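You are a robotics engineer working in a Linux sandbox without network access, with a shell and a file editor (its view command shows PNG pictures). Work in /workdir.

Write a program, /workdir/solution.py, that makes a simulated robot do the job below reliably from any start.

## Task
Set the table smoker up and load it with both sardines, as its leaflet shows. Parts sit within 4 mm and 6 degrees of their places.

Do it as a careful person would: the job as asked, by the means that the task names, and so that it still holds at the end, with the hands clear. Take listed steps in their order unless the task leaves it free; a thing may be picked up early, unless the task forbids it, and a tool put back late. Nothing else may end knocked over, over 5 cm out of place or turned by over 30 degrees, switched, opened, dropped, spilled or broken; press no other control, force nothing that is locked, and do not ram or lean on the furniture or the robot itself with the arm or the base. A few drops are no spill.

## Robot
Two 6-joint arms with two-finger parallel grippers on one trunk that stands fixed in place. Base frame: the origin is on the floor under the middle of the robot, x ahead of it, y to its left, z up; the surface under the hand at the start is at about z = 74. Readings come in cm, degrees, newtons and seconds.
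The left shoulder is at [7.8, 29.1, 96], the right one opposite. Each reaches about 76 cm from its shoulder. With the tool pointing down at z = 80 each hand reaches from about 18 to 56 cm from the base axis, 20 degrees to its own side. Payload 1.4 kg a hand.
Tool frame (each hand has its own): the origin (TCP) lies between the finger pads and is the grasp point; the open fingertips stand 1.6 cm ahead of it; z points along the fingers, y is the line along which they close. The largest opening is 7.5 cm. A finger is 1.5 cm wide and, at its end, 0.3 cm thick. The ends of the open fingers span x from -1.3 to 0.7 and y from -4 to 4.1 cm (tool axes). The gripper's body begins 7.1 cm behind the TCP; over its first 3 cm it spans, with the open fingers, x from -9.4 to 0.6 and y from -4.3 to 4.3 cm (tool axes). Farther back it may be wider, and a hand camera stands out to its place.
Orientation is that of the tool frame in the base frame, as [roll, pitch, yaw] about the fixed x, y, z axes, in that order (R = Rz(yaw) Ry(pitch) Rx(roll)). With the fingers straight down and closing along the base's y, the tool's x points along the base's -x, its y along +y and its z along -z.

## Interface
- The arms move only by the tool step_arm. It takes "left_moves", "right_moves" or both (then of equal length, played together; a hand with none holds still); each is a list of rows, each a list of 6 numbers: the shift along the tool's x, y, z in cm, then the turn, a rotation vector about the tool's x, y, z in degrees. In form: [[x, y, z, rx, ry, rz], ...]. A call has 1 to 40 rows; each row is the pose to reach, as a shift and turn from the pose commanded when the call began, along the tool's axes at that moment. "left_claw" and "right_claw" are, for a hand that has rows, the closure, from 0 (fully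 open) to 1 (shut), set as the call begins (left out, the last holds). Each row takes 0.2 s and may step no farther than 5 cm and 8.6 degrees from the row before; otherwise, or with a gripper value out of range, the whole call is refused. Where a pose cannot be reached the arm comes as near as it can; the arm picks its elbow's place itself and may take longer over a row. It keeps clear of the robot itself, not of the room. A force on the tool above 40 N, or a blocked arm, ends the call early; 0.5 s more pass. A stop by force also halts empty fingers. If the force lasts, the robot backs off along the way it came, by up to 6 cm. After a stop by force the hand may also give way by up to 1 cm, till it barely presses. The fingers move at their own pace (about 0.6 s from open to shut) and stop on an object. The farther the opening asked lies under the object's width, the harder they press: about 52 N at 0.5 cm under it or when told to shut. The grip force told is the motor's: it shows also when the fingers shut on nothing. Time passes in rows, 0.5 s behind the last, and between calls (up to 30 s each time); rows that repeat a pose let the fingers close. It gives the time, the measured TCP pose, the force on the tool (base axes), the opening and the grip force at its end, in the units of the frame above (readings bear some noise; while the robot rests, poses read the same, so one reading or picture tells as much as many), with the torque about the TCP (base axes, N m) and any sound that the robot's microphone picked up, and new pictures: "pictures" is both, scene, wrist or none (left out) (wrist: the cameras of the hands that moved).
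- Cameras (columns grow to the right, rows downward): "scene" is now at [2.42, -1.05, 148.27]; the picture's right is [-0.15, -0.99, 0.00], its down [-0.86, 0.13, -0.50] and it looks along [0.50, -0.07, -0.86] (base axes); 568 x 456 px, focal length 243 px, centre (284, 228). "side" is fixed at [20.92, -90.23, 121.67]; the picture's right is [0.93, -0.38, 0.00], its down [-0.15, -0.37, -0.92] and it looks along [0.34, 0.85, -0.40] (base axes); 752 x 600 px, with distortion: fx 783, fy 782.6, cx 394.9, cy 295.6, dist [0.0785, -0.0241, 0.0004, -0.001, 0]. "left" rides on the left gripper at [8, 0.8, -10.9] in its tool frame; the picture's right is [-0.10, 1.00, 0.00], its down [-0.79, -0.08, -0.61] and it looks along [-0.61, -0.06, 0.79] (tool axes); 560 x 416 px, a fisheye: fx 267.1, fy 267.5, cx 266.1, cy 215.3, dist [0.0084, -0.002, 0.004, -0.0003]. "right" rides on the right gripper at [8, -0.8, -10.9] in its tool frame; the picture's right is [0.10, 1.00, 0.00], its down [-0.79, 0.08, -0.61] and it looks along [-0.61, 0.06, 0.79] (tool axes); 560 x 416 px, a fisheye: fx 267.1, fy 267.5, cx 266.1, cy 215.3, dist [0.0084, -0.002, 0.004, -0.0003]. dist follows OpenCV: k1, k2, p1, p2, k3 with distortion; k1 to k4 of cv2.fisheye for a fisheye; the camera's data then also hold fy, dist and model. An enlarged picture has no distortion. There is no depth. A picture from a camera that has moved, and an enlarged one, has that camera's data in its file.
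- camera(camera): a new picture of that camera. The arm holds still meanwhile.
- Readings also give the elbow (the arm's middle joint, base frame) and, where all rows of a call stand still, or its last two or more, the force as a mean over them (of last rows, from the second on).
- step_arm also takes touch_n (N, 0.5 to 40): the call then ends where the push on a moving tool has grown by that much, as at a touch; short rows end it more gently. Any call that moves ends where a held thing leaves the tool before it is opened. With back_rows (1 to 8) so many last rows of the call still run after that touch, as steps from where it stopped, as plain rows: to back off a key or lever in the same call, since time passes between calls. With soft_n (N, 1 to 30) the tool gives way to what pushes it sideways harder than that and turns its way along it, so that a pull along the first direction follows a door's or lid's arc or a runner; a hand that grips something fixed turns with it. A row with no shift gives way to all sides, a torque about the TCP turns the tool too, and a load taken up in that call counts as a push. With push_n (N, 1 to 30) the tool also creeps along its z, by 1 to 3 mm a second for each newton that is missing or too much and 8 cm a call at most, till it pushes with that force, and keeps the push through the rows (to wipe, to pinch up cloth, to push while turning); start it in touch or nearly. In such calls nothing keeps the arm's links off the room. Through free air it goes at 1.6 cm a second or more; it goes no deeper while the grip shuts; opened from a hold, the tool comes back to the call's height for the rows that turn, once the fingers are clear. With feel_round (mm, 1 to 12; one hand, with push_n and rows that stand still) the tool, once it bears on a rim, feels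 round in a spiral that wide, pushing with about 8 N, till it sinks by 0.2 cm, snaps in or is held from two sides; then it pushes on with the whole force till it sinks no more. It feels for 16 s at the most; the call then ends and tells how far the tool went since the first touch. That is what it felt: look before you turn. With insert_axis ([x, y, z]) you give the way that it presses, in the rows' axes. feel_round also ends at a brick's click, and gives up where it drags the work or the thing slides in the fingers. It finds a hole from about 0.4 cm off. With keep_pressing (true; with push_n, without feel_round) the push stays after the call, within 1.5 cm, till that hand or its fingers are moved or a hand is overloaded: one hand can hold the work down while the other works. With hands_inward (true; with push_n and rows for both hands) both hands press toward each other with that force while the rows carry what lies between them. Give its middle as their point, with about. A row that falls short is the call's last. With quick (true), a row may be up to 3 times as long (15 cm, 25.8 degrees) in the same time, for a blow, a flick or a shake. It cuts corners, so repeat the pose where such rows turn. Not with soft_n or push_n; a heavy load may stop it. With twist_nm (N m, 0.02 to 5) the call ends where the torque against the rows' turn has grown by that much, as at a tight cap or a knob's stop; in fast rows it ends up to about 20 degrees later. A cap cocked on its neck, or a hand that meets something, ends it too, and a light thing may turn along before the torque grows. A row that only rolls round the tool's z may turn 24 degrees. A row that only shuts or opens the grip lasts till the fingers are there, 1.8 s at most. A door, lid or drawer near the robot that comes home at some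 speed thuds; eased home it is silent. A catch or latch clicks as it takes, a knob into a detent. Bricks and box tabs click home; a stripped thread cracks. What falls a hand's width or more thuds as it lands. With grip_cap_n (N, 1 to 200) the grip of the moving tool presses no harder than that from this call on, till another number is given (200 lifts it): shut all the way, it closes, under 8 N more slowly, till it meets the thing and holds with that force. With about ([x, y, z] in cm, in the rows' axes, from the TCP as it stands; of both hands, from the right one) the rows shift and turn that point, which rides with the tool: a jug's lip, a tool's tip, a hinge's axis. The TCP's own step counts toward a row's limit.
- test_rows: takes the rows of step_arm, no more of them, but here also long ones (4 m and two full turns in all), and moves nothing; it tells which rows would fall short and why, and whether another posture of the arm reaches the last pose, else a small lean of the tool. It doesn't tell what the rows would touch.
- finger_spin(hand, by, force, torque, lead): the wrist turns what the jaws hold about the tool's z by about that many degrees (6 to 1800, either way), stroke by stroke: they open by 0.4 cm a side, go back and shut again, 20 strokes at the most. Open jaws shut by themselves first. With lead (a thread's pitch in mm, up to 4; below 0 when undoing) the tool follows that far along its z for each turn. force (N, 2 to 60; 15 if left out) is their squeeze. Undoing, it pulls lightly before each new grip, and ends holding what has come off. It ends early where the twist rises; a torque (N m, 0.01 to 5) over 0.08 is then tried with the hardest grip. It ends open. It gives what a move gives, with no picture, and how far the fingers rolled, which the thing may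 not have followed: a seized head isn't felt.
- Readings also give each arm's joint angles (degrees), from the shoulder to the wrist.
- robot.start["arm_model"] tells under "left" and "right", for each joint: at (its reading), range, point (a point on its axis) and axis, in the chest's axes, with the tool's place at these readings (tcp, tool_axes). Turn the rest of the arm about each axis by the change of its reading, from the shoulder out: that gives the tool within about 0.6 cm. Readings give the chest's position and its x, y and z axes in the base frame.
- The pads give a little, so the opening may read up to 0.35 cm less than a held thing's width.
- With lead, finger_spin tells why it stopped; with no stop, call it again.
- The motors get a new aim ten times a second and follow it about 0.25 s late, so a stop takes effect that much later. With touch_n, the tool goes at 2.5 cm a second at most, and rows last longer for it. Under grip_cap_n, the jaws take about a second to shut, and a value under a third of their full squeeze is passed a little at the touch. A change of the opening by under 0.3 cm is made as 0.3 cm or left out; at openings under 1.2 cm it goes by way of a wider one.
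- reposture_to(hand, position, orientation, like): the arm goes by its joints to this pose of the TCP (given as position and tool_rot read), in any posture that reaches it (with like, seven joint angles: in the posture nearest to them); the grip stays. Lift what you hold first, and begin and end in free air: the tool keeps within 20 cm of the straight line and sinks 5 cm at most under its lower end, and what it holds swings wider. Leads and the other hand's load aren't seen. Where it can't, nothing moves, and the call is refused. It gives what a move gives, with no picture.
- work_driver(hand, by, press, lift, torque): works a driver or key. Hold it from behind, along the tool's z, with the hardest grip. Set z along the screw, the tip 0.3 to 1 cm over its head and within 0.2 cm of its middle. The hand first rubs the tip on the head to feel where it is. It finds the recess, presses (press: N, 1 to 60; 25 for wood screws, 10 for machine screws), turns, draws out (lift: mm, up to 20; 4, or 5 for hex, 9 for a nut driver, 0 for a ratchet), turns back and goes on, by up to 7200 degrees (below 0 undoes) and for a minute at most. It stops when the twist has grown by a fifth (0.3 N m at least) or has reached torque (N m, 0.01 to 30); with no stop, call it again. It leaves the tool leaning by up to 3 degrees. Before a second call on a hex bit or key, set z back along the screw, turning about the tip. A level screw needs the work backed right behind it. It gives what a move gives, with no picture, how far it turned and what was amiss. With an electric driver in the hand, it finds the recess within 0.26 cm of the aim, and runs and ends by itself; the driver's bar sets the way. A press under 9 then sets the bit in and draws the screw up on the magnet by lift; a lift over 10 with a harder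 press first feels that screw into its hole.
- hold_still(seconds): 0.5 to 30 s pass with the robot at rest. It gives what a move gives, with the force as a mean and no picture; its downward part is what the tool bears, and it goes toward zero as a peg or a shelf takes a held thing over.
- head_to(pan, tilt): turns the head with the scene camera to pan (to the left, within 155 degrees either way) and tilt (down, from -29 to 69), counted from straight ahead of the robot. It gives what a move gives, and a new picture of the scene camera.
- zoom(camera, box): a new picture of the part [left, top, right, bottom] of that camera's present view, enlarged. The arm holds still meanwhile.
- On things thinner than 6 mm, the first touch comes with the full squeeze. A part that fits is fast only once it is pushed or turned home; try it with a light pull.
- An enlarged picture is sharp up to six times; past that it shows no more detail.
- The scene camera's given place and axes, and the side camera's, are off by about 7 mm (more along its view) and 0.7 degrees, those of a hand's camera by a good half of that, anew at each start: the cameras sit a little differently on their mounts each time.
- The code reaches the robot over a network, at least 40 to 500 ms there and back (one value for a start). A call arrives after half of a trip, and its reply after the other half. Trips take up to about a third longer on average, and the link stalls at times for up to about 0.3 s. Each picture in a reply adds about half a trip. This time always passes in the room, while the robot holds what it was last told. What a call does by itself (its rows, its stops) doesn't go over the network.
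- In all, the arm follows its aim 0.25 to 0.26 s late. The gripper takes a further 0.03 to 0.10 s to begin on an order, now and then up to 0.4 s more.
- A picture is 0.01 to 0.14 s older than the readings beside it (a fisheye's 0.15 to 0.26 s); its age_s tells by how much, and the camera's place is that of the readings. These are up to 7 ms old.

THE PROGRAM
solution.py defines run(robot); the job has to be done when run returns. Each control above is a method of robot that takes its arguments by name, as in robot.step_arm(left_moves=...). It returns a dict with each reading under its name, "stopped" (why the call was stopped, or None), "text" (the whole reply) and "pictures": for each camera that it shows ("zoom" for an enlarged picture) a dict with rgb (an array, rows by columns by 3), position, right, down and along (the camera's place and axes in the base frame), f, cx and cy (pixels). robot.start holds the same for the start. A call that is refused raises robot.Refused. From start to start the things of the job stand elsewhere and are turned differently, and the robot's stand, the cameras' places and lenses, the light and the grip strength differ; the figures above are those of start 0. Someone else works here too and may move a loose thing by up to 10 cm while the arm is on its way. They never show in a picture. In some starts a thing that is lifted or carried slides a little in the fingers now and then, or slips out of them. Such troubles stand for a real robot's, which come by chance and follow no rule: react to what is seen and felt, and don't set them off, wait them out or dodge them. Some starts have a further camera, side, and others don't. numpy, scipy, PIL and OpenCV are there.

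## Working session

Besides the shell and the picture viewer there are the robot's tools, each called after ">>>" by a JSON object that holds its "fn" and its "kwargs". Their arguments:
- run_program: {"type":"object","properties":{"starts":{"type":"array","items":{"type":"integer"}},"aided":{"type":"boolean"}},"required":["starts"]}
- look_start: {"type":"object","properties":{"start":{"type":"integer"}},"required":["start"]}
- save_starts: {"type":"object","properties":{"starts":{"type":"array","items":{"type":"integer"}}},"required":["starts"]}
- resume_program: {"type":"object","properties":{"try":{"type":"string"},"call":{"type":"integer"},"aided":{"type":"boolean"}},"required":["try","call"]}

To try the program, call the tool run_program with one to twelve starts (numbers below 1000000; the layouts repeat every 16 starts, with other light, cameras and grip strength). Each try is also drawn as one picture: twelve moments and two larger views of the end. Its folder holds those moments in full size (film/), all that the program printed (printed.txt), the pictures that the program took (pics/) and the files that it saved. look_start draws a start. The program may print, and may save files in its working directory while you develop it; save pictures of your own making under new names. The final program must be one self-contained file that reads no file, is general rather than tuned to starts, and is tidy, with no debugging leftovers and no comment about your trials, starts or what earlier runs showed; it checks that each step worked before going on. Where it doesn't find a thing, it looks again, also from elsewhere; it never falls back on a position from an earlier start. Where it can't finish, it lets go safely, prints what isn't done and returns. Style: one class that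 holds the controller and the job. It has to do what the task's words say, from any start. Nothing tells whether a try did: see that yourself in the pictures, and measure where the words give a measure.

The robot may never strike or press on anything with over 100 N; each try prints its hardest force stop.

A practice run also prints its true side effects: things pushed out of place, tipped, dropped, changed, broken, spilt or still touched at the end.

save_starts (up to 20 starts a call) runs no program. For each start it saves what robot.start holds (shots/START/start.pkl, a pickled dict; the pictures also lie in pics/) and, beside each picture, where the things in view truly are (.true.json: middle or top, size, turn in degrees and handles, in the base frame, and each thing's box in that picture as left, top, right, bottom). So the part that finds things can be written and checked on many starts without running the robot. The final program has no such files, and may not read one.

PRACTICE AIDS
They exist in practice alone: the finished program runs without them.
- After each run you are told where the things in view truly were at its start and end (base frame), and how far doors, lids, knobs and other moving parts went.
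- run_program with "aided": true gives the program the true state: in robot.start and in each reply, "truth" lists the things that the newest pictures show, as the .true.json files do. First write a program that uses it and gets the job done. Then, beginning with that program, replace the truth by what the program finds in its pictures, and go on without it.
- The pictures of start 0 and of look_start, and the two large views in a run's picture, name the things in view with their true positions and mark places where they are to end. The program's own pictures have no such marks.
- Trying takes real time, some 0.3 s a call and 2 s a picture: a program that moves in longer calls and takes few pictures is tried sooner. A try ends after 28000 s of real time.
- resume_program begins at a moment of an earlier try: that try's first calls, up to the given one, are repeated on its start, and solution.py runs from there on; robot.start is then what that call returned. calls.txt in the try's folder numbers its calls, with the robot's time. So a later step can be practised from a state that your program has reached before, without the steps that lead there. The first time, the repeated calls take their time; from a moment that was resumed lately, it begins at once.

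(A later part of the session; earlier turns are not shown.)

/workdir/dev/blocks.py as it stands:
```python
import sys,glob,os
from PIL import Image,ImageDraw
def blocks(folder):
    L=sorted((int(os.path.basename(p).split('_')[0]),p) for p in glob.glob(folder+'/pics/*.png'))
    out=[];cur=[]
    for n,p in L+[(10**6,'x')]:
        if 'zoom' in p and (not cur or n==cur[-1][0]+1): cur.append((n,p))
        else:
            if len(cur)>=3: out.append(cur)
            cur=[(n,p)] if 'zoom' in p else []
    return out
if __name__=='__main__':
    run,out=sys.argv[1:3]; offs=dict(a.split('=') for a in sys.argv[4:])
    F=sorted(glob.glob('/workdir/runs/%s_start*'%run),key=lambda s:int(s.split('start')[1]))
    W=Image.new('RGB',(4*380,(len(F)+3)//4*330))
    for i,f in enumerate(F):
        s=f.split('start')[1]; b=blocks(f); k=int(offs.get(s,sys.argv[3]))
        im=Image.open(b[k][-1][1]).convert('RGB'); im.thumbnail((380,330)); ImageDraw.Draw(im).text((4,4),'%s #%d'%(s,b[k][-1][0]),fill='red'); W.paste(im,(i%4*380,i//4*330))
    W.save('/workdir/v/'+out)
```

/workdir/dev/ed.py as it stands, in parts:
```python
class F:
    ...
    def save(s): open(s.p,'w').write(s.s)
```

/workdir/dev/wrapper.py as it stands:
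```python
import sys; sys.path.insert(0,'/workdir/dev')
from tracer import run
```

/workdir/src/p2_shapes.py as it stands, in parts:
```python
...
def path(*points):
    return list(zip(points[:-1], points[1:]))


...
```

View /workdir/v/fish037.png

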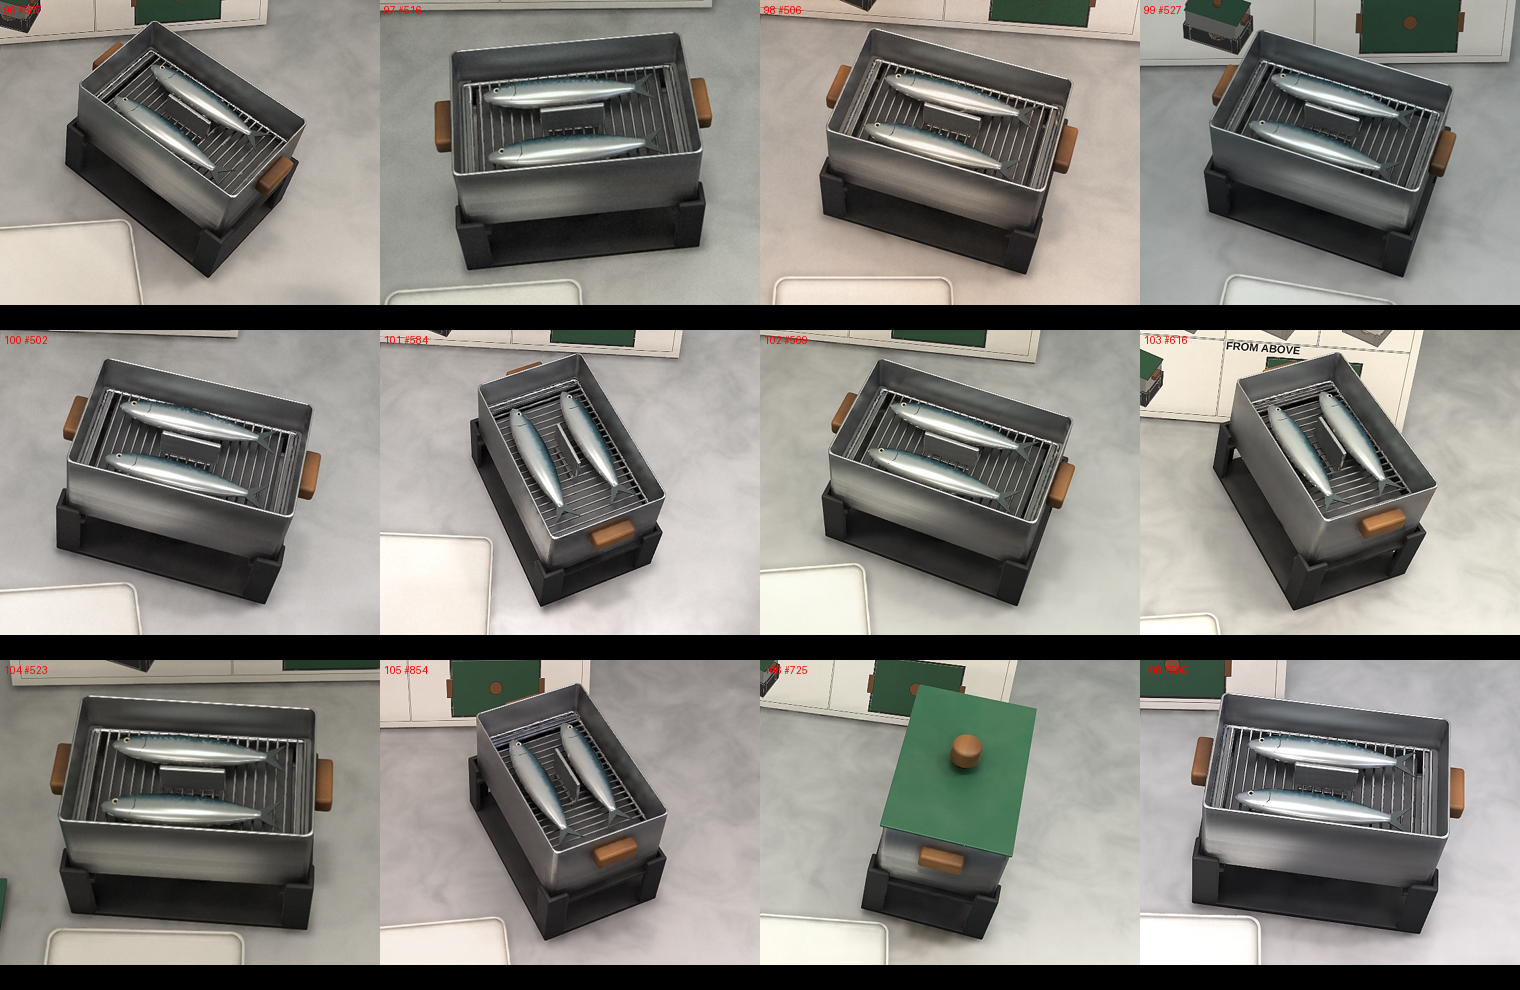

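View /workdir/v/cup037.png

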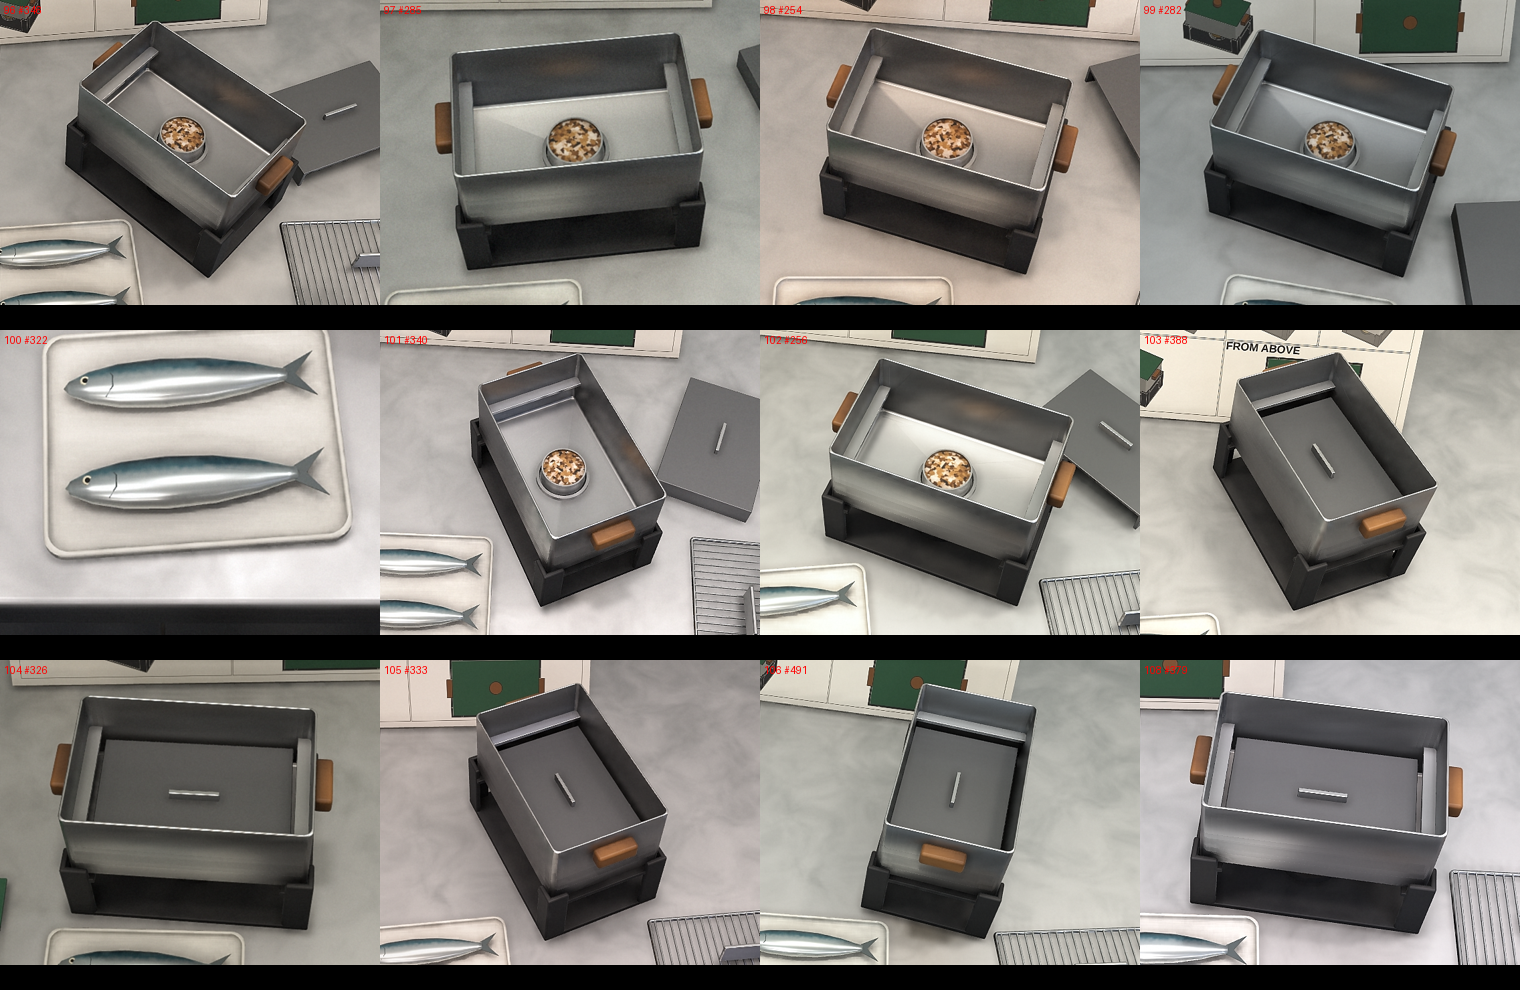

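```bash
cd /workdir; python3 - <<'E'
import sys; sys.path.insert(0,'dev')
from blocks import *
want=[(100,-7),(103,-7),(104,-7),(105,-9),(106,-7),(108,-7),(106,-3),(105,-7),(105,-6),(105,-5),(105,-10),(106,-8)]
W=Image.new('RGB',(4*380,3*310))
for i,(s,k) in enumerate(want):
    b=blocks('runs/037_start%d'%s)
    im=Image.open(b[k][-1][1]).convert('RGB'); im.thumbnail((380,310)); ImageDraw.Draw(im).text((4,4),'%s #%d'%(s,b[k][-1][0]),fill='red'); W.paste(im,(i%4*380,i//4*310))
W.save('v/m.png')
E
grep reposture runs/037_start105/calls.txt | tr '\n' ';'; echo;  grep reposture runs/037_start106/calls.txt | tr '\n' ';'
```

```text
1 1.1 s reposture_to;2 2.0 s reposture_to;51 87.9 s reposture_to;82 156.2 s reposture_to;123 256.2 s reposture_to;171 340.7 s reposture_to;231 438.2 s reposture_to;292 525.8 s reposture_to;421 699.7 s reposture_to;441 735.2 s reposture_to;557 884.5 s reposture_to;575 915.9 s reposture_to;642 1014.1 s reposture_to;679 1078.9 s reposture_to;741 1172.0 s reposture_to;798 1263.5 s reposture_to;882 1384.6 s reposture_to;
1 1.5 s reposture_to;2 3.0 s reposture_to;56 103.3 s reposture_to;108 211.1 s reposture_to;145 291.0 s reposture_to;191 377.7 s reposture_to;279 509.9 s reposture_to;347 623.6 s reposture_to;437 761.5 s reposture_to;506 867.2 s reposture_to;561 964.2 s reposture_to;621 1069.6 s reposture_to;664 1146.5 s reposture_to;703 1205.6 s reposture_to;
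```

View /workdir/v/m.png

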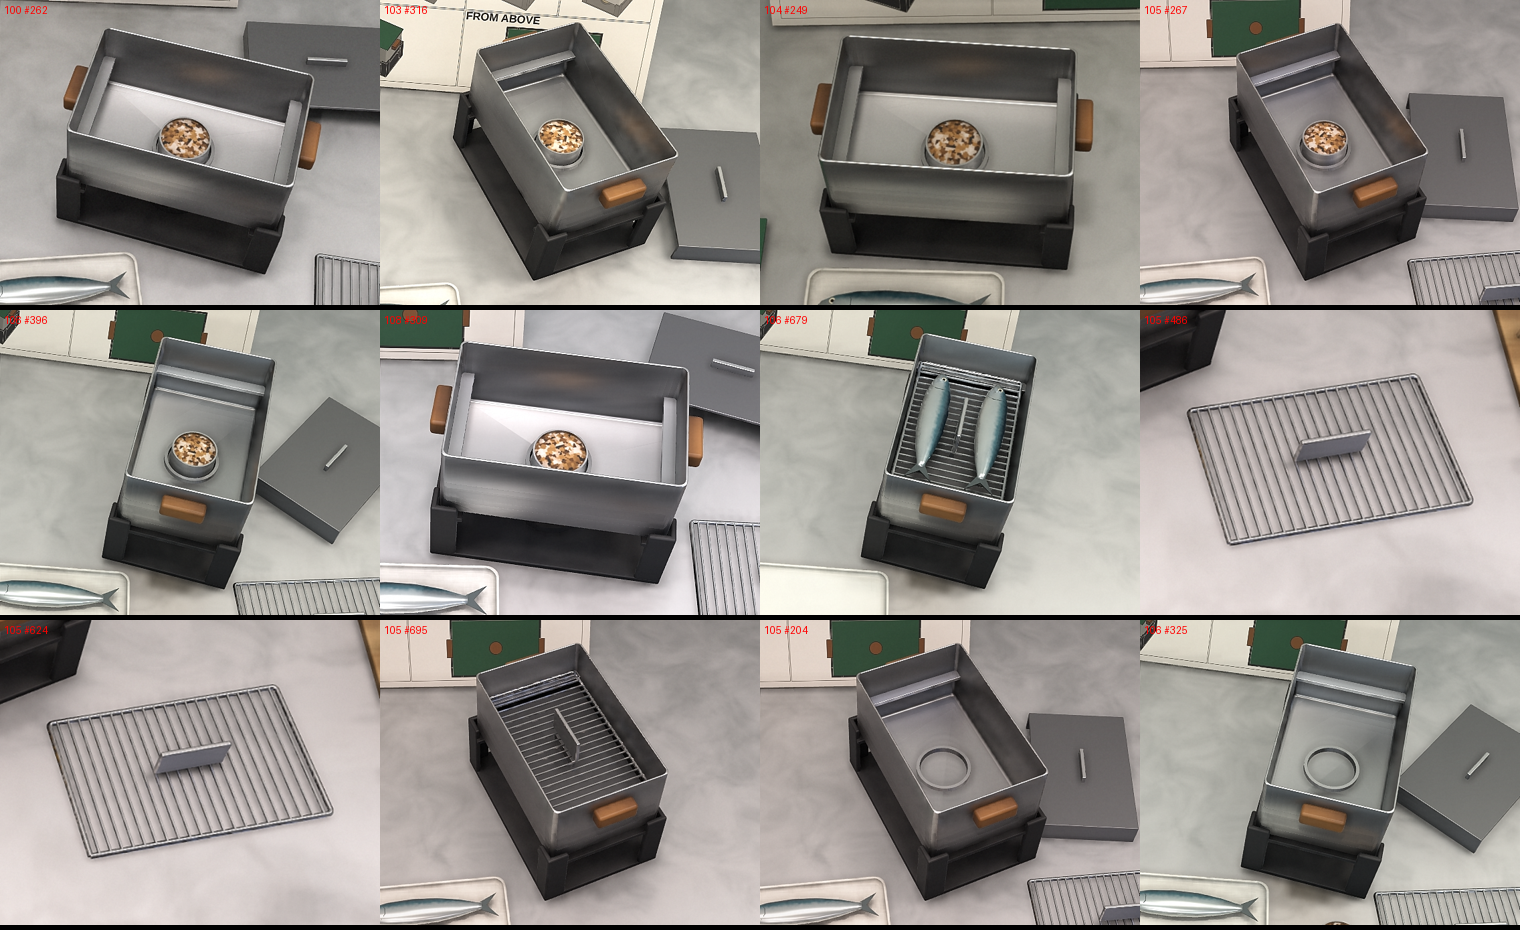

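```bash
cd /workdir/runs/037_start105; ls pics | grep png | awk -F_ '$1>=335 && $1<=465' | tr '\n' ' ' | sed 's/.png//g'; python3 - <<'E'
from PIL import Image,ImageDraw
import glob,os
L=sorted((int(os.path.basename(p).split('_')[0]),p) for p in glob.glob('pics/*.png'))
L=[x for x in L if 360<=x[0]<=462]
pick=[x for x in L if 'zoom' in x[1]][1::2][:6]+[x for x in L if 'zoom' not in x[1]][1::2][:6]
W=Image.new('RGB',(1500,4*380))
for i,(n,p) in enumerate(pick):
    im=Image.open(p).convert('RGB'); im.thumbnail((500,380)); ImageDraw.Draw(im).text((4,4),str(n),fill='red'); W.paste(im,(i%3*500,i//3*380))
W.save('/workdir/v/m.png')
E
```

```text
336_right 338_right 342_right 348_right 352_right 355_right 356_zoom 358_right 359_zoom 361_right 362_zoom 372_right 373_zoom 375_right 376_zoom 381_right 382_zoom 390_right 391_zoom 394_right 395_zoom 397_right 398_zoom 400_right 401_zoom 406_right 407_zoom 409_right 410_zoom 417_right 418_zoom 423_right 424_zoom 426_right 427_zoom 431_right 432_zoom 435_right 436_zoom 442_right 443_zoom 448_right 449_zoom 453_right 454_zoom 458_right 459_zoom 463_zoom 464_zoom 
```

View /workdir/v/m.png

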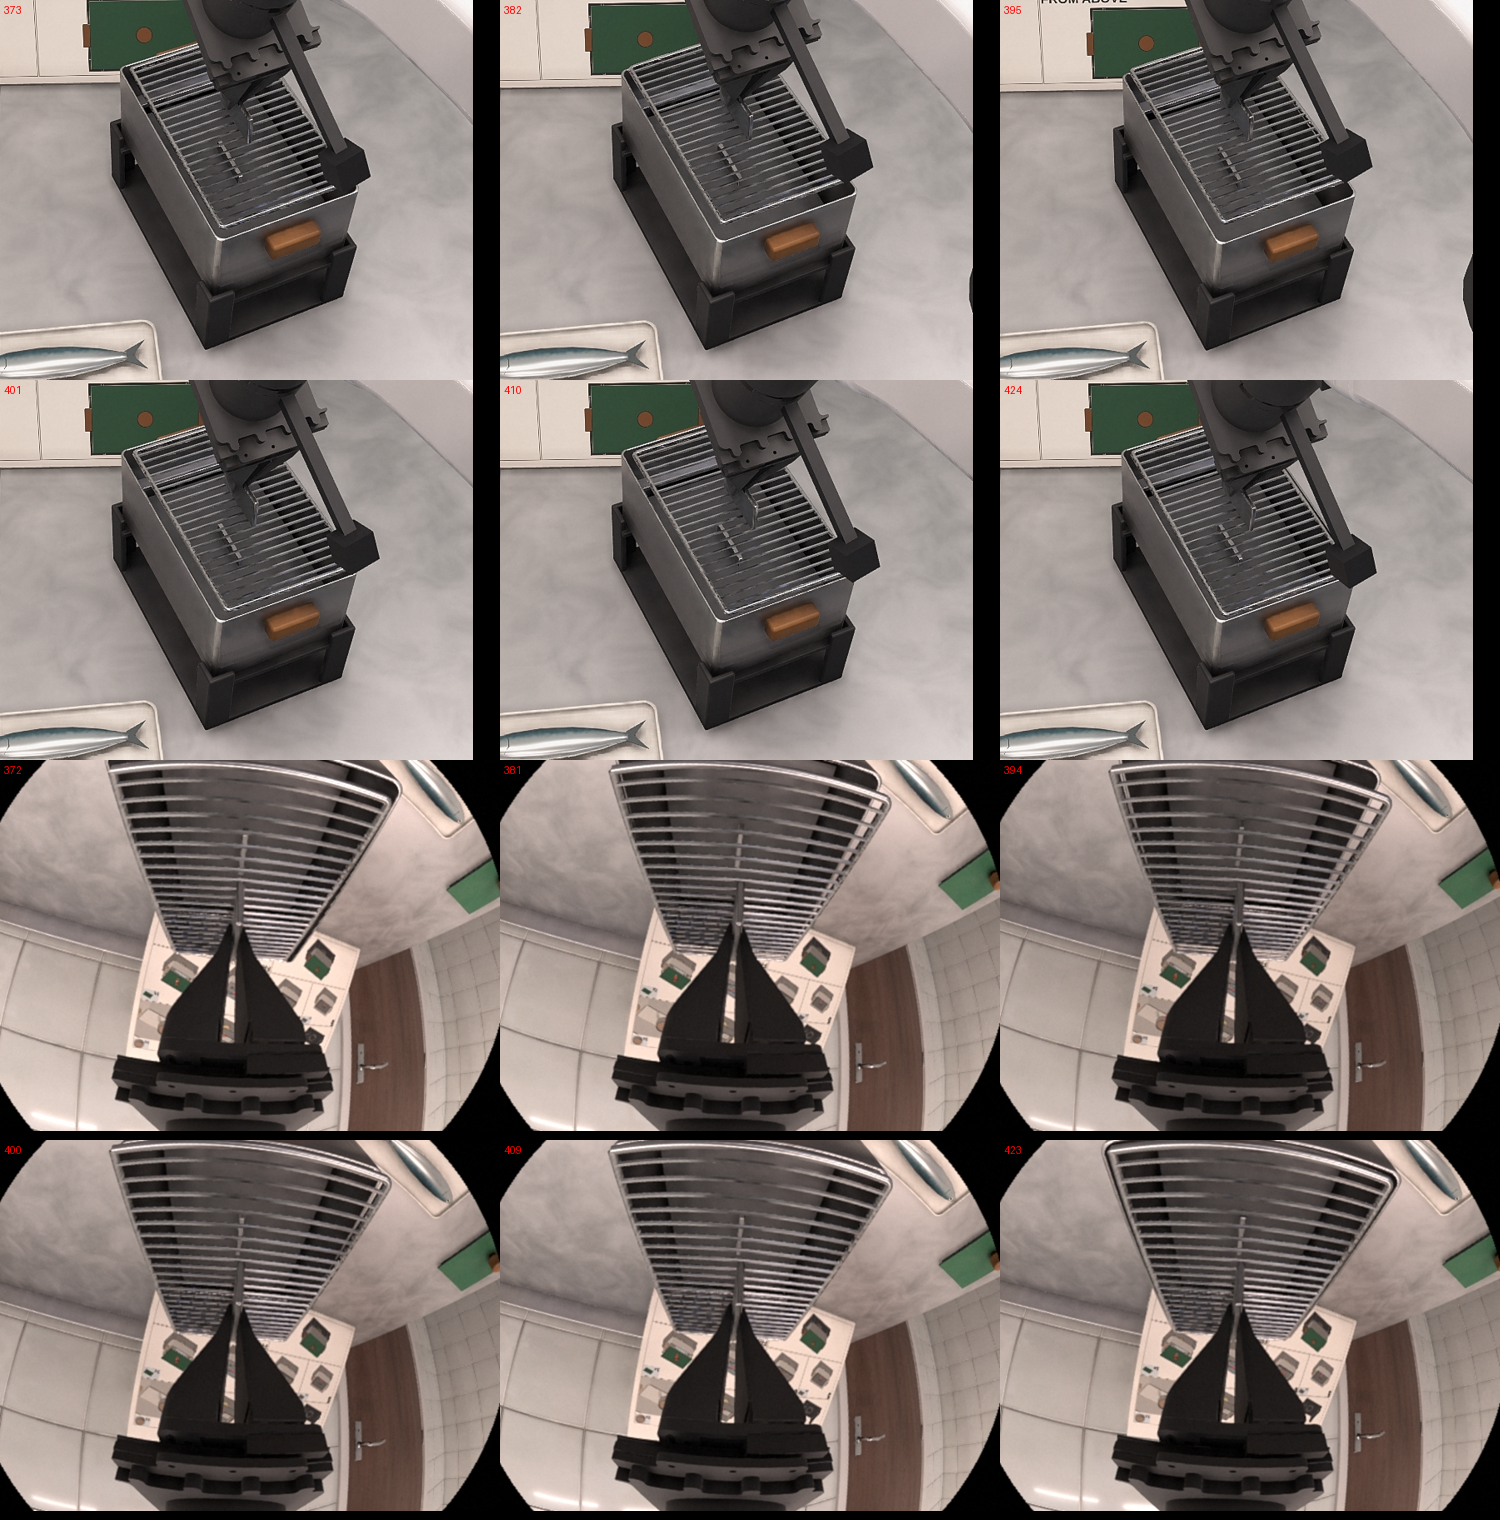

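```bash
cd /workdir; cp solution.py /workdir/solution_037_ok.py; cp dev/wrapper.py solution.py
```

```text
(no output)
```

>>> {"fn": "run_program", "kwargs": {"starts": [105,109,110,111,112,113,114,115,116,117,118,119], "aided": true}}

```text
start 105: the program ran to its end; ended at 1070 s after 646 calls; force stops 0; side effects: none; picture: runs/038_start105/film.png
truly, at the start (base frame, cm): smoker stand middle [58.1, 1.2, 77.7], turned 97.0 degrees; spirit burner middle [45.1, -7.8, 75.8], turned -102.0 degrees; smoke pan middle [58.0, 28.6, 77.9], turned -94.0 degrees; wood chip cup middle [36.2, -7.9, 75.0], turned 71.0 degrees; drip plate middle [59.9, -22.4, 75.7], turned -3.0 degrees; wire rack middle [42.8, -24.7, 75.5], turned -85.0 degrees; sardine middle [37.6, 5.9, 75.2], turned -84.0 degrees; sardine middle [43.2, 6.4, 75.2], turned -84.0 degrees; smoker lid middle [39.8, 29.5, 75.9], turned -173.0 degrees; wall clamp middle [42.4, -43.3, 76.5], turned 0.0 degrees; wall clamp middle [42.4, -53.7, 76.5], turned 0.0 degrees; end wall middle [47.2, -44.0, 78.5], turned -90.0 degrees; end wall middle [47.2, -53.0, 78.5], turned -90.0 degrees; long wall middle [52.0, -48.5, 78.5], turned -90.0 degrees; draining rack middle [49.6, -48.5, 75.0], turned -90.0 degrees; sardine tray middle [40.4, 6.2, 74.4], turned -84.0 degrees
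truly, at the end (base frame, cm): smoker stand middle [53.1, -4.9, 77.7], turned 54.0 degrees; spirit burner middle [53.1, -5.0, 76.4], turned -77.0 degrees; smoke pan middle [53.2, -4.9, 84.1], turned -126.0 degrees; wood chip cup middle [53.2, -4.9, 81.6], turned 64.0 degrees; drip plate middle [53.2, -4.8, 82.3], turned 54.0 degrees; wire rack middle [53.1, -4.9, 85.7], turned 54.0 degrees; sardine middle [51.0, -3.2, 85.4], turned -126.0 degrees; sardine middle [55.5, -6.5, 85.4], turned -126.0 degrees; smoker lid middle [53.2, -5.0, 89.2], turned 54.0 degrees; wall clamp middle [42.4, -43.3, 76.5], turned 0.0 degrees; end wall middle [47.2, -44.0, 78.5], turned -90.0 degrees; wall clamp middle [42.4, -53.7, 76.5], turned 0.0 degrees; end wall middle [47.2, -53.0, 78.5], turned -90.0 degrees; long wall middle [52.0, -48.5, 78.5], turned -90.0 degrees; draining rack middle [49.6, -48.5, 75.0], turned -90.0 degrees; long wall middle [56.8, -48.5, 78.5], turned -90.0 degrees
done 8 looks 284 real 1779 [(149, 'left  18 (left hand): arm was blocked; command'), (206, 'put pan'), (692, 'put sardine 1'), (972, 'reseat sardine 2'), (1066, 'The smoker is set up and loaded.')]

start 109: the program ran to its end; ended at 1020 s after 582 calls; force stops 0; side effects: none; picture: runs/038_start109/film.png
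truly, at the start (base frame, cm): smoker stand middle [52.0, 4.6, 77.7], turned -98.0 degrees; spirit burner middle [48.1, -12.6, 75.8], turned 22.0 degrees; smoke pan middle [51.3, 29.4, 77.9], turned -86.0 degrees; wood chip cup middle [29.2, -7.1, 75.0], turned -95.0 degrees; drip plate middle [63.0, -30.8, 75.7], turned -72.0 degrees; wire rack middle [36.1, -23.5, 75.5], turned -84.0 degrees; sardine middle [32.4, 5.9, 75.2], turned -90.0 degrees; sardine middle [38.0, 5.9, 75.2], turned -90.0 degrees; smoker lid middle [35.5, 26.5, 75.9], turned -91.0 degrees; sardine tray middle [35.2, 5.9, 74.4], turned -90.0 degrees; wall clamp middle [37.4, -43.3, 76.5], turned 0.0 degrees; end wall middle [42.2, -44.0, 78.5], turned -90.0 degrees
truly, at the end (base frame, cm): smoker stand middle [48.0, -4.5, 77.7], turned -114.0 degrees; spirit burner middle [48.0, -4.7, 76.4], turned 74.0 degrees; smoke pan middle [48.0, -4.5, 84.1], turned -114.0 degrees; wood chip cup middle [48.0, -4.5, 81.6], turned -178.0 degrees; drip plate middle [48.0, -4.6, 82.3], turned -114.0 degrees; wire rack middle [48.0, -4.5, 85.7], turned -114.0 degrees; sardine middle [50.8, -5.6, 85.4], turned -114.0 degrees; sardine middle [45.6, -3.4, 85.4], turned -115.0 degrees; smoker lid middle [47.9, -4.6, 89.2], turned -114.0 degrees; wall clamp middle [37.4, -43.3, 76.5], turned 0.0 degrees; end wall middle [42.5, -44.0, 78.5], turned -90.0 degrees; wall clamp middle [37.4, -53.7, 76.5], turned 0.0 degrees; end wall middle [42.2, -53.0, 78.5], turned -90.0 degrees; long wall middle [47.4, -48.5, 78.5], turned -90.0 degrees; draining rack middle [44.6, -48.5, 75.0], turned -90.0 degrees; long wall middle [51.8, -48.5, 78.5], turned -90.0 degrees
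done 8 looks 247 real 1758 [(211, 'left  8 (left hand): held thing left tool; com'), (457, 'plate is not in hand as it was'), (467, 'put plate'), (474, 'right  15 (right hand): held thing left tool; '), (1015, 'The smoker is set up and loaded.')]

start 110: the program ran to its end; ended at 993 s after 618 calls; force stops 0; side effects: none; picture: runs/038_start110/film.png
truly, at the start (base frame, cm): smoker stand middle [52.0, -6.0, 77.7], turned -84.0 degrees; spirit burner middle [40.6, -16.3, 75.8], turned -90.0 degrees; smoke pan middle [55.3, 18.1, 77.9], turned -79.0 degrees; wood chip cup middle [33.3, -21.1, 75.0], turned 170.0 degrees; drip plate middle [55.0, -25.6, 75.7], turned 171.0 degrees; wire rack middle [34.9, -35.8, 75.5], turned -25.0 degrees; sardine middle [32.1, -2.1, 75.2], turned -90.0 degrees; sardine middle [37.7, -2.1, 75.2], turned -90.0 degrees; smoker lid middle [35.3, 17.3, 75.9], turned -89.0 degrees; sardine tray middle [34.9, -2.1, 74.4], turned -90.0 degrees; wall clamp middle [37.4, -53.3, 76.5], turned 0.0 degrees; end wall middle [42.2, -54.0, 78.5], turned -90.0 degrees
truly, at the end (base frame, cm): smoker stand middle [49.7, -6.0, 77.7], turned -98.0 degrees; spirit burner middle [49.7, -6.0, 76.4], turned -68.0 degrees; smoke pan middle [49.7, -6.0, 84.1], turned -99.0 degrees; wood chip cup middle [49.7, -6.1, 81.6], turned -138.0 degrees; drip plate middle [49.6, -6.0, 82.3], turned -98.0 degrees; wire rack middle [49.8, -5.9, 85.7], turned 81.0 degrees; sardine middle [52.5, -6.4, 85.4], turned -98.0 degrees; sardine middle [47.0, -5.6, 85.4], turned -99.0 degrees; smoker lid middle [49.8, -6.0, 89.2], turned -99.0 degrees; wall clamp middle [37.4, -53.3, 76.5], turned 0.0 degrees; end wall middle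 [42.2, -54.0, 78.5], turned -90.0 degrees; long wall middle [47.0, -58.5, 78.5], turned -90.0 degrees; wall clamp middle [37.4, -63.7, 76.5], turned 0.0 degrees; end wall middle [42.2, -63.0, 78.5], turned -90.0 degrees; draining rack middle [44.6, -58.5, 75.0], turned -90.0 degrees; long wall middle [51.8, -58.5, 78.5], turned -90.0 degrees
done 8 looks 248 real 1689 [(989, 'The smoker is set up and loaded.')]

start 111: the program ran to its end; ended at 1091 s after 628 calls; force stops 0; side effects: none; picture: runs/038_start111/film.png
truly, at the start (base frame, cm): smoker stand middle [54.2, 1.4, 77.7], turned -180.0 degrees; spirit burner middle [43.1, -11.6, 75.8], turned 19.0 degrees; smoke pan middle [52.1, 24.0, 77.9], turned -92.0 degrees; wood chip cup middle [31.8, -11.1, 75.0], turned 33.0 degrees; drip plate middle [54.1, -24.7, 75.7], turned -82.0 degrees; wire rack middle [36.2, -29.5, 75.5], turned -65.0 degrees; sardine middle [29.6, 5.5, 75.2], turned -90.0 degrees; sardine middle [35.2, 5.5, 75.2], turned -90.0 degrees; smoker lid middle [33.9, 25.5, 75.9], turned -93.0 degrees; sardine tray middle [32.4, 5.5, 74.4], turned -90.0 degrees; wall clamp middle [37.4, -48.3, 76.5], turned 0.0 degrees; end wall middle [42.2, -49.0, 78.5], turned -90.0 degrees
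truly, at the end (base frame, cm): smoker stand middle [45.0, -5.3, 77.7], turned -104.0 degrees; spirit burner middle [44.9, -5.4, 76.4], turned 139.0 degrees; smoke pan middle [45.0, -5.3, 84.1], turned -104.0 degrees; wood chip cup middle [45.1, -5.2, 81.6], turned -116.0 degrees; drip plate middle [45.0, -5.1, 82.3], turned -104.0 degrees; wire rack middle [44.9, -5.3, 85.7], turned 76.0 degrees; sardine middle [42.4, -4.4, 85.4], turned -105.0 degrees; sardine middle [47.6, -6.0, 85.4], turned -104.0 degrees; smoker lid middle [44.9, -5.4, 89.2], turned -104.0 degrees; wall clamp middle [37.4, -48.3, 76.5], turned 0.0 degrees; end wall middle [42.2, -49.0, 78.5], turned -90.0 degrees; wall clamp middle [37.4, -58.7, 76.5], turned 0.0 degrees; long wall middle [47.0, -53.5, 78.5], turned -90.0 degrees; end wall middle [42.2, -58.0, 78.5], turned -90.0 degrees; draining rack middle [44.6, -53.5, 75.0], turned -90.0 degrees; long wall middle [51.8, -53.5, 78.5], turned -90.0 degrees
done 8 looks 275 real 1751 [(56, 'left  9 (left hand): held thing left tool; com'), (1086, 'The smoker is set up and loaded.')]

start 112: the program ran to its end; ended at 1141 s after 649 calls; force stops 0; side effects: none; picture: runs/038_start112/film.png
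truly, at the start (base frame, cm): smoker stand middle [54.5, -3.7, 77.7], turned 105.0 degrees; spirit burner middle [42.4, -20.0, 75.8], turned -109.0 degrees; smoke pan middle [58.3, 24.1, 77.9], turned -1.0 degrees; wood chip cup middle [30.6, -17.7, 75.0], turned -75.0 degrees; drip plate middle [55.8, -34.2, 75.7], turned -70.0 degrees; wire rack middle [38.6, -34.7, 75.5], turned 91.0 degrees; sardine middle [34.7, -3.1, 75.2], turned -87.0 degrees; sardine middle [40.3, -2.8, 75.2], turned -87.0 degrees; smoker lid middle [36.6, 19.3, 75.9], turned -96.0 degrees; sardine tray middle [37.5, -2.9, 74.4], turned -87.0 degrees
truly, at the end (base frame, cm): smoker stand middle [53.1, -17.8, 77.7], turned 30.0 degrees; spirit burner middle [53.0, -17.9, 76.4], turned -93.0 degrees; smoke pan middle [53.0, -17.7, 84.1], turned -150.0 degrees; wood chip cup middle [53.1, -17.7, 81.6], turned 20.0 degrees; drip plate middle [53.1, -17.8, 82.3], turned -150.0 degrees; wire rack middle [53.0, -17.8, 85.7], turned -150.0 degrees; sardine middle [54.4, -20.1, 85.4], turned -153.0 degrees; sardine middle [51.7, -15.4, 85.4], turned -151.0 degrees; smoker lid middle [53.2, -17.8, 89.2], turned -150.0 degrees; wall clamp middle [37.4, -53.3, 76.5], turned 0.0 degrees; end wall middle [42.2, -54.0, 78.5], turned -90.0 degrees; wall clamp middle [37.4, -63.7, 76.5], turned 0.0 degrees; long wall middle [47.0, -58.5, 78.5], turned -90.0 degrees; end wall middle [42.2, -63.0, 78.5], turned -90.0 degrees; draining rack middle [44.6, -58.5, 75.0], turned -90.0 degrees; long wall middle [51.8, -58.5, 78.5], turned -90.0 degrees
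done 8 looks 287 real 1829 [(266, 'put pan'), (791, 'reseat rack'), (859, 'right  10 (right hand): held thing left tool; '), (1136, 'The smoker is set up and loaded.')]

start 113: the program ran to its end; ended at 950 s after 506 calls; force stops 0; side effects: none; picture: runs/038_start113/film.png
truly, at the start (base frame, cm): smoker stand middle [51.6, 5.2, 77.7], turned -83.0 degrees; spirit burner middle [38.2, -6.0, 75.8], turned -178.0 degrees; smoke pan middle [47.6, 28.9, 77.9], turned -88.0 degrees; wood chip cup middle [30.9, -6.2, 75.0], turned -163.0 degrees; drip plate middle [57.3, -21.0, 75.7], turned 109.0 degrees; wire rack middle [39.1, -19.8, 75.5], turned -176.0 degrees; sardine middle [27.9, 9.9, 75.2], turned -86.0 degrees; sardine middle [33.5, 10.3, 75.2], turned -86.0 degrees; smoker lid middle [28.1, 34.5, 75.9], turned -85.0 degrees; wall clamp middle [32.4, -38.3, 76.5], turned 0.0 degrees; end wall middle [37.2, -39.0, 78.5], turned -90.0 degrees; wall clamp middle [32.4, -48.7, 76.5], turned 0.0 degrees; end wall middle [37.2, -48.0, 78.5], turned -90.0 degrees; long wall middle [42.0, -43.5, 78.5], turned -90.0 degrees; draining rack middle [39.6, -43.5, 75.0], turned -90.0 degrees; long wall middle [46.8, -43.5, 78.5], turned -90.0 degrees
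truly, at the end (base frame, cm): smoker stand middle [46.0, 3.2, 77.7], turned -83.0 degrees; spirit burner middle [46.1, 3.2, 76.4], turned -95.0 degrees; smoke pan middle [46.1, 3.1, 84.1], turned -83.0 degrees; wood chip cup middle [46.1, 3.0, 81.6], turned -51.0 degrees; drip plate middle [46.2, 3.1, 82.3], turned 96.0 degrees; wire rack middle [46.1, 3.1, 85.7], turned -83.0 degrees; sardine middle [48.9, 3.5, 85.4], turned -83.0 degrees; sardine middle [43.3, 2.8, 85.4], turned -83.0 degrees; smoker lid middle [46.1, 3.0, 89.2], turned -83.0 degrees; wall clamp middle [32.4, -38.3, 76.5], turned 0.0 degrees; end wall middle [37.2, -39.0, 78.5], turned -90.0 degrees; wall clamp middle [32.4, -48.7, 76.5], turned 0.0 degrees; end wall middle [37.2, -48.0, 78.5], turned -90.0 degrees; long wall middle [42.0, -43.5, 78.5], turned -90.0 degrees; draining rack middle [39.6, -43.5, 75.0], turned -90.0 degrees; long wall middle [46.8, -43.5, 78.5], turned -90.0 degrees
done 8 looks 220 real 1536 [(943, 'The smoker is set up and loaded.')]

start 114: the program ran to its end; ended at 1133 s after 565 calls; force stops 0; side effects: none; picture: runs/038_start114/film.png
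truly, at the start (base frame, cm): smoker stand middle [50.1, -5.3, 77.7], turned 116.0 degrees; spirit burner middle [35.4, -12.3, 75.8], turned -86.0 degrees; smoke pan middle [45.0, 23.3, 77.9], turned -99.0 degrees; wood chip cup middle [27.3, -11.8, 75.0], turned -71.0 degrees; drip plate middle [52.0, -28.1, 75.7], turned -163.0 degrees; wire rack middle [31.6, -31.2, 75.5], turned -115.0 degrees; sardine middle [26.3, 1.8, 75.2], turned -90.0 degrees; sardine middle [31.9, 1.8, 75.2], turned -90.0 degrees; smoker lid middle [28.2, 21.9, 75.9], turned -84.0 degrees; sardine tray middle [29.1, 1.8, 74.4], turned -90.0 degrees; wall clamp middle [32.4, -48.3, 76.5], turned 0.0 degrees; end wall middle [37.2, -49.0, 78.5], turned -90.0 degrees
truly, at the end (base frame, cm): smoker stand middle [44.8, -5.1, 77.7], turned 72.0 degrees; spirit burner middle [44.7, -5.2, 76.4], turned -60.0 degrees; smoke pan middle [44.9, -5.2, 84.1], turned 72.0 degrees; wood chip cup middle [44.9, -5.2, 81.6], turned 180.0 degrees; drip plate middle [44.8, -5.2, 82.3], turned -108.0 degrees; wire rack middle [44.9, -5.2, 85.7], turned -108.0 degrees; sardine middle [47.6, -6.1, 85.4], turned -108.0 degrees; sardine middle [42.3, -4.3, 85.4], turned -107.0 degrees; smoker lid middle [45.0, -5.2, 89.2], turned -108.0 degrees; wall clamp middle [32.4, -48.3, 76.5], turned 0.0 degrees; end wall middle [37.2, -49.0, 78.5], turned -90.0 degrees; long wall middle [42.0, -53.5, 78.5], turned -90.0 degrees; end wall middle [37.2, -58.0, 78.5], turned -90.0 degrees; wall clamp middle [32.4, -58.7, 76.5], turned 0.0 degrees; draining rack middle [39.6, -53.5, 75.0], turned -90.0 degrees; long wall middle [46.8, -53.5, 78.5], turned -90.0 degrees
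done 8 looks 238 real 1711 [(1125, 'The smoker is set up and loaded.')]

start 115: the program ran to its end; ended at 825 s after 497 calls; force stops 0; side effects: none; picture: runs/038_start115/film.png
truly, at the start (base frame, cm): smoker stand middle [47.2, 4.9, 77.7], turned -94.0 degrees; spirit burner middle [48.2, -11.1, 75.8], turned 172.0 degrees; smoke pan middle [52.1, 30.2, 77.9], turned 82.0 degrees; wood chip cup middle [57.3, -15.6, 75.0], turned 163.0 degrees; drip plate middle [40.2, -23.9, 75.7], turned 94.0 degrees; wire rack middle [26.2, -21.5, 75.5], turned -98.0 degrees; sardine middle [28.1, -1.2, 75.2], turned -100.0 degrees; sardine middle [33.6, -2.2, 75.2], turned -100.0 degrees; smoker lid middle [34.4, 29.5, 75.9], turned 73.0 degrees; sardine tray middle [30.9, -1.7, 74.4], turned -100.0 degrees; wall clamp middle [32.4, -43.3, 76.5], turned 0.0 degrees; end wall middle [37.2, -44.0, 78.5], turned -90.0 degrees; table smoker leaflet middle [72.8, -2.4, 87.3], turned -88.0 degrees; long wall middle [42.0, -48.5, 78.5], turned -90.0 degrees
truly, at the end (base frame, cm): smoker stand middle [47.2, 4.9, 77.7], turned -94.0 degrees; spirit burner middle [47.2, 4.8, 76.4], turned -132.0 degrees; smoke pan middle [47.2, 5.0, 84.1], turned 86.0 degrees; wood chip cup middle [47.3, 4.9, 81.6], turned 173.0 degrees; drip plate middle [47.3, 4.9, 82.3], turned 86.0 degrees; wire rack middle [47.2, 4.8, 85.7], turned -95.0 degrees; sardine middle [50.0, 4.9, 85.4], turned -92.0 degrees; sardine middle [44.6, 5.1, 85.4], turned -94.0 degrees; smoker lid middle [47.3, 4.8, 89.2], turned 86.0 degrees; wall clamp middle [32.4, -43.3, 76.5], turned 0.0 degrees; end wall middle [37.2, -44.0, 78.5], turned -90.0 degrees; wall clamp middle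 [32.4, -53.7, 76.5], turned 0.0 degrees; long wall middle [42.0, -48.5, 78.5], turned -90.0 degrees; end wall middle [37.2, -53.0, 78.5], turned -90.0 degrees; draining rack middle [39.6, -48.5, 75.0], turned -90.0 degrees; long wall middle [46.8, -48.5, 78.5], turned -90.0 degrees
done 8 looks 223 real 1379 [(319, 'reseat cup'), (820, 'The smoker is set up and loaded.')]

start 116: the program ran to its end; ended at 1148 s after 567 calls; force stops 0; side effects: none; picture: runs/038_start116/film.png
truly, at the start (base frame, cm): smoker stand middle [55.1, 2.7, 77.7], turned 179.0 degrees; spirit burner middle [46.9, -9.7, 75.8], turned -128.0 degrees; smoke pan middle [56.1, 24.7, 77.9], turned -89.0 degrees; wood chip cup middle [31.5, -12.7, 75.0], turned 39.0 degrees; drip plate middle [60.3, -26.1, 75.7], turned -94.0 degrees; wire rack middle [33.8, -30.1, 75.5], turned -100.0 degrees; sardine middle [30.8, 1.1, 75.2], turned -86.0 degrees; sardine middle [36.4, 1.6, 75.2], turned -86.0 degrees; smoker lid middle [40.0, 21.9, 75.9], turned -92.0 degrees; sardine tray middle [33.6, 1.4, 74.4], turned -86.0 degrees
truly, at the end (base frame, cm): smoker stand middle [47.5, -9.4, 77.7], turned -106.0 degrees; spirit burner middle [47.4, -9.5, 76.4], turned -22.0 degrees; smoke pan middle [47.5, -9.4, 84.1], turned -106.0 degrees; wood chip cup middle [47.5, -9.4, 81.6], turned -153.0 degrees; drip plate middle [47.5, -9.5, 82.3], turned -106.0 degrees; wire rack middle [47.4, -9.4, 85.7], turned -106.0 degrees; sardine middle [50.1, -10.1, 85.4], turned -106.0 degrees; sardine middle [44.8, -8.7, 85.4], turned -106.0 degrees; smoker lid middle [47.5, -9.4, 89.2], turned -106.0 degrees; wall clamp middle [37.4, -48.3, 76.5], turned 0.0 degrees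; end wall middle [42.2, -49.0, 78.5], turned -90.0 degrees; wall clamp middle [37.4, -58.7, 76.5], turned 0.0 degrees; long wall middle [47.0, -53.5, 78.5], turned -90.0 degrees; end wall middle [42.2, -58.0, 78.5], turned -90.0 degrees; draining rack middle [44.6, -53.5, 75.0], turned -90.0 degrees; long wall middle [51.8, -53.5, 78.5], turned -90.0 degrees
done 8 looks 250 real 1733 [(78, 'left  6 (left hand): held thing left tool; com'), (441, 'right  11 (right hand): held thing left tool; '), (1141, 'The smoker is set up and loaded.')]

start 117: the program ran to its end; ended at 904 s after 483 calls; force stops 0; side effects: none; picture: runs/038_start117/film.png
truly, at the start (base frame, cm): smoker stand middle [52.0, 5.3, 77.7], turned -82.0 degrees; spirit burner middle [37.8, -9.2, 75.8], turned 150.0 degrees; smoke pan middle [48.9, 29.2, 77.9], turned -88.0 degrees; wood chip cup middle [26.2, -4.3, 75.0], turned -155.0 degrees; drip plate middle [50.3, -24.8, 75.7], turned -22.0 degrees; wire rack middle [30.3, -25.1, 75.5], turned -5.0 degrees; sardine middle [30.1, 8.7, 75.2], turned -92.0 degrees; sardine middle [35.7, 8.6, 75.2], turned -92.0 degrees; smoker lid middle [29.2, 28.1, 75.9], turned -88.0 degrees; sardine tray middle [32.9, 8.7, 74.4], turned -92.0 degrees; wall clamp middle [32.4, -43.3, 76.5], turned 0.0 degrees
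truly, at the end (base frame, cm): smoker stand middle [43.2, -7.1, 77.7], turned -141.0 degrees; spirit burner middle [43.3, -7.0, 76.4], turned 145.0 degrees; smoke pan middle [43.1, -7.0, 84.1], turned -141.0 degrees; wood chip cup middle [43.2, -7.1, 81.6], turned 65.0 degrees; drip plate middle [43.0, -7.1, 82.3], turned 39.0 degrees; wire rack middle [43.3, -7.1, 85.7], turned -141.0 degrees; sardine middle [44.9, -9.2, 85.4], turned -141.0 degrees; sardine middle [41.4, -5.1, 85.4], turned -142.0 degrees; smoker lid middle [43.1, -7.1, 89.2], turned -141.0 degrees; wall clamp middle [32.4, -43.3, 76.5], turned 0.0 degrees; end wall middle [37.2, -44.0, 78.5], turned -90.0 degrees; long wall middle [42.0, -48.5, 78.5], turned -90.0 degrees; end wall middle [37.2, -53.0, 78.5], turned -90.0 degrees; wall clamp middle [32.4, -53.7, 76.5], turned 0.0 degrees; draining rack middle [39.6, -48.5, 75.0], turned -90.0 degrees; long wall middle [46.8, -48.5, 78.5], turned -90.0 degrees
done 8 looks 217 real 1497 [(897, 'The smoker is set up and loaded.')]

start 118: the program ran to its end; ended at 1030 s after 632 calls; force stops 0; side effects: none; picture: runs/038_start118/film.png
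truly, at the start (base frame, cm): smoker stand middle [53.9, 6.4, 77.7], turned -98.0 degrees; spirit burner middle [38.7, -7.0, 75.8], turned -95.0 degrees; smoke pan middle [56.7, 30.1, 77.9], turned -78.0 degrees; wood chip cup middle [29.2, -7.0, 75.0], turned -117.0 degrees; drip plate middle [54.6, -24.3, 75.7], turned 42.0 degrees; wire rack middle [35.5, -24.5, 75.5], turned -84.0 degrees; sardine middle [31.8, 8.2, 75.2], turned -85.0 degrees; sardine middle [37.4, 8.7, 75.2], turned -85.0 degrees; smoker lid middle [34.0, 30.2, 75.9], turned 90.0 degrees; sardine tray middle [34.6, 8.5, 74.4], turned -85.0 degrees; wall clamp middle [37.4, -43.3, 76.5], turned 0.0 degrees; end wall middle [42.2, -44.0, 78.5], turned -90.0 degrees
truly, at the end (base frame, cm): smoker stand middle [48.8, -4.6, 77.7], turned -111.0 degrees; spirit burner middle [48.9, -4.6, 76.4], turned -26.0 degrees; smoke pan middle [48.7, -4.7, 84.1], turned -111.0 degrees; wood chip cup middle [48.8, -4.7, 81.6], turned 162.0 degrees; drip plate middle [48.6, -4.6, 82.3], turned 69.0 degrees; wire rack middle [48.9, -4.7, 85.7], turned 69.0 degrees; sardine middle [46.1, -3.9, 85.4], turned -111.0 degrees; sardine middle [51.4, -5.5, 85.4], turned -112.0 degrees; smoker lid middle [48.6, -4.7, 89.2], turned 69.0 degrees; wall clamp middle [37.4, -43.3, 76.5], turned 0.0 degrees; end wall middle [42.2, -44.0, 78.5], turned -90.0 degrees; wall clamp middle [37.4, -53.7, 76.5], turned 0.0 degrees; end wall middle [42.2, -53.0, 78.5], turned -90.0 degrees; long wall middle [47.0, -48.5, 78.5], turned -90.0 degrees; draining rack middle [44.6, -48.5, 75.0], turned -90.0 degrees; long wall middle [51.8, -48.5, 78.5], turned -90.0 degrees
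done 8 looks 272 real 1742 [(575, 'reseat plate'), (932, 'lid is not where it was'), (1025, 'The smoker is set up and loaded.')]

start 119: the program ran to its end; ended at 1050 s after 642 calls; force stops 0; side effects: none; picture: runs/038_start119/film.png
truly, at the start (base frame, cm): smoker stand middle [58.2, -7.9, 77.7], turned -89.0 degrees; spirit burner middle [52.6, -24.5, 75.8], turned -10.0 degrees; smoke pan middle [54.3, 14.2, 77.9], turned 174.0 degrees; wood chip cup middle [42.0, -16.6, 75.0], turned -67.0 degrees; drip plate middle [55.5, -38.6, 75.7], turned -3.0 degrees; wire rack middle [34.9, -32.2, 75.5], turned -107.0 degrees; sardine middle [35.4, -3.7, 75.2], turned -85.0 degrees; sardine middle [40.9, -3.3, 75.2], turned -85.0 degrees; smoker lid middle [35.4, 17.7, 75.9], turned -91.0 degrees; sardine tray middle [38.2, -3.5, 74.4], turned -85.0 degrees; wall clamp middle [37.4, -53.3, 76.5], turned 0.0 degrees
truly, at the end (base frame, cm): smoker stand middle [55.4, -23.8, 77.7], turned 180.0 degrees; spirit burner middle [55.3, -23.7, 76.4], turned -146.0 degrees; smoke pan middle [55.4, -23.7, 84.1], turned 180.0 degrees; wood chip cup middle [55.4, -23.7, 81.6], turned -36.0 degrees; drip plate middle [55.5, -23.6, 82.3], turned 0.0 degrees; wire rack middle [55.4, -23.9, 85.7], turned 180.0 degrees; sardine middle [55.5, -21.0, 85.4], turned 179.0 degrees; sardine middle [55.4, -26.6, 85.4], turned 179.0 degrees; smoker lid middle [55.4, -23.8, 89.2], turned 180.0 degrees; wall clamp middle [37.4, -53.3, 76.5], turned 0.0 degrees; end wall middle [42.2, -54.0, 78.5], turned -90.0 degrees; long wall middle [47.0, -58.5, 78.5], turned -90.0 degrees; wall clamp middle [37.4, -63.7, 76.5], turned 0.0 degrees; end wall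 middle [42.2, -63.0, 78.5], turned -90.0 degrees; draining rack middle [44.6, -58.5, 75.0], turned -90.0 degrees; long wall middle [51.8, -58.5, 78.5], turned -90.0 degrees
done 8 looks 279 real 1719 [(37, 'burner is not where it was'), (181, 'stand is not in hand as it was'), (1011, 'reseat lid'), (1046, 'The smoker is set up and loaded.')]
```

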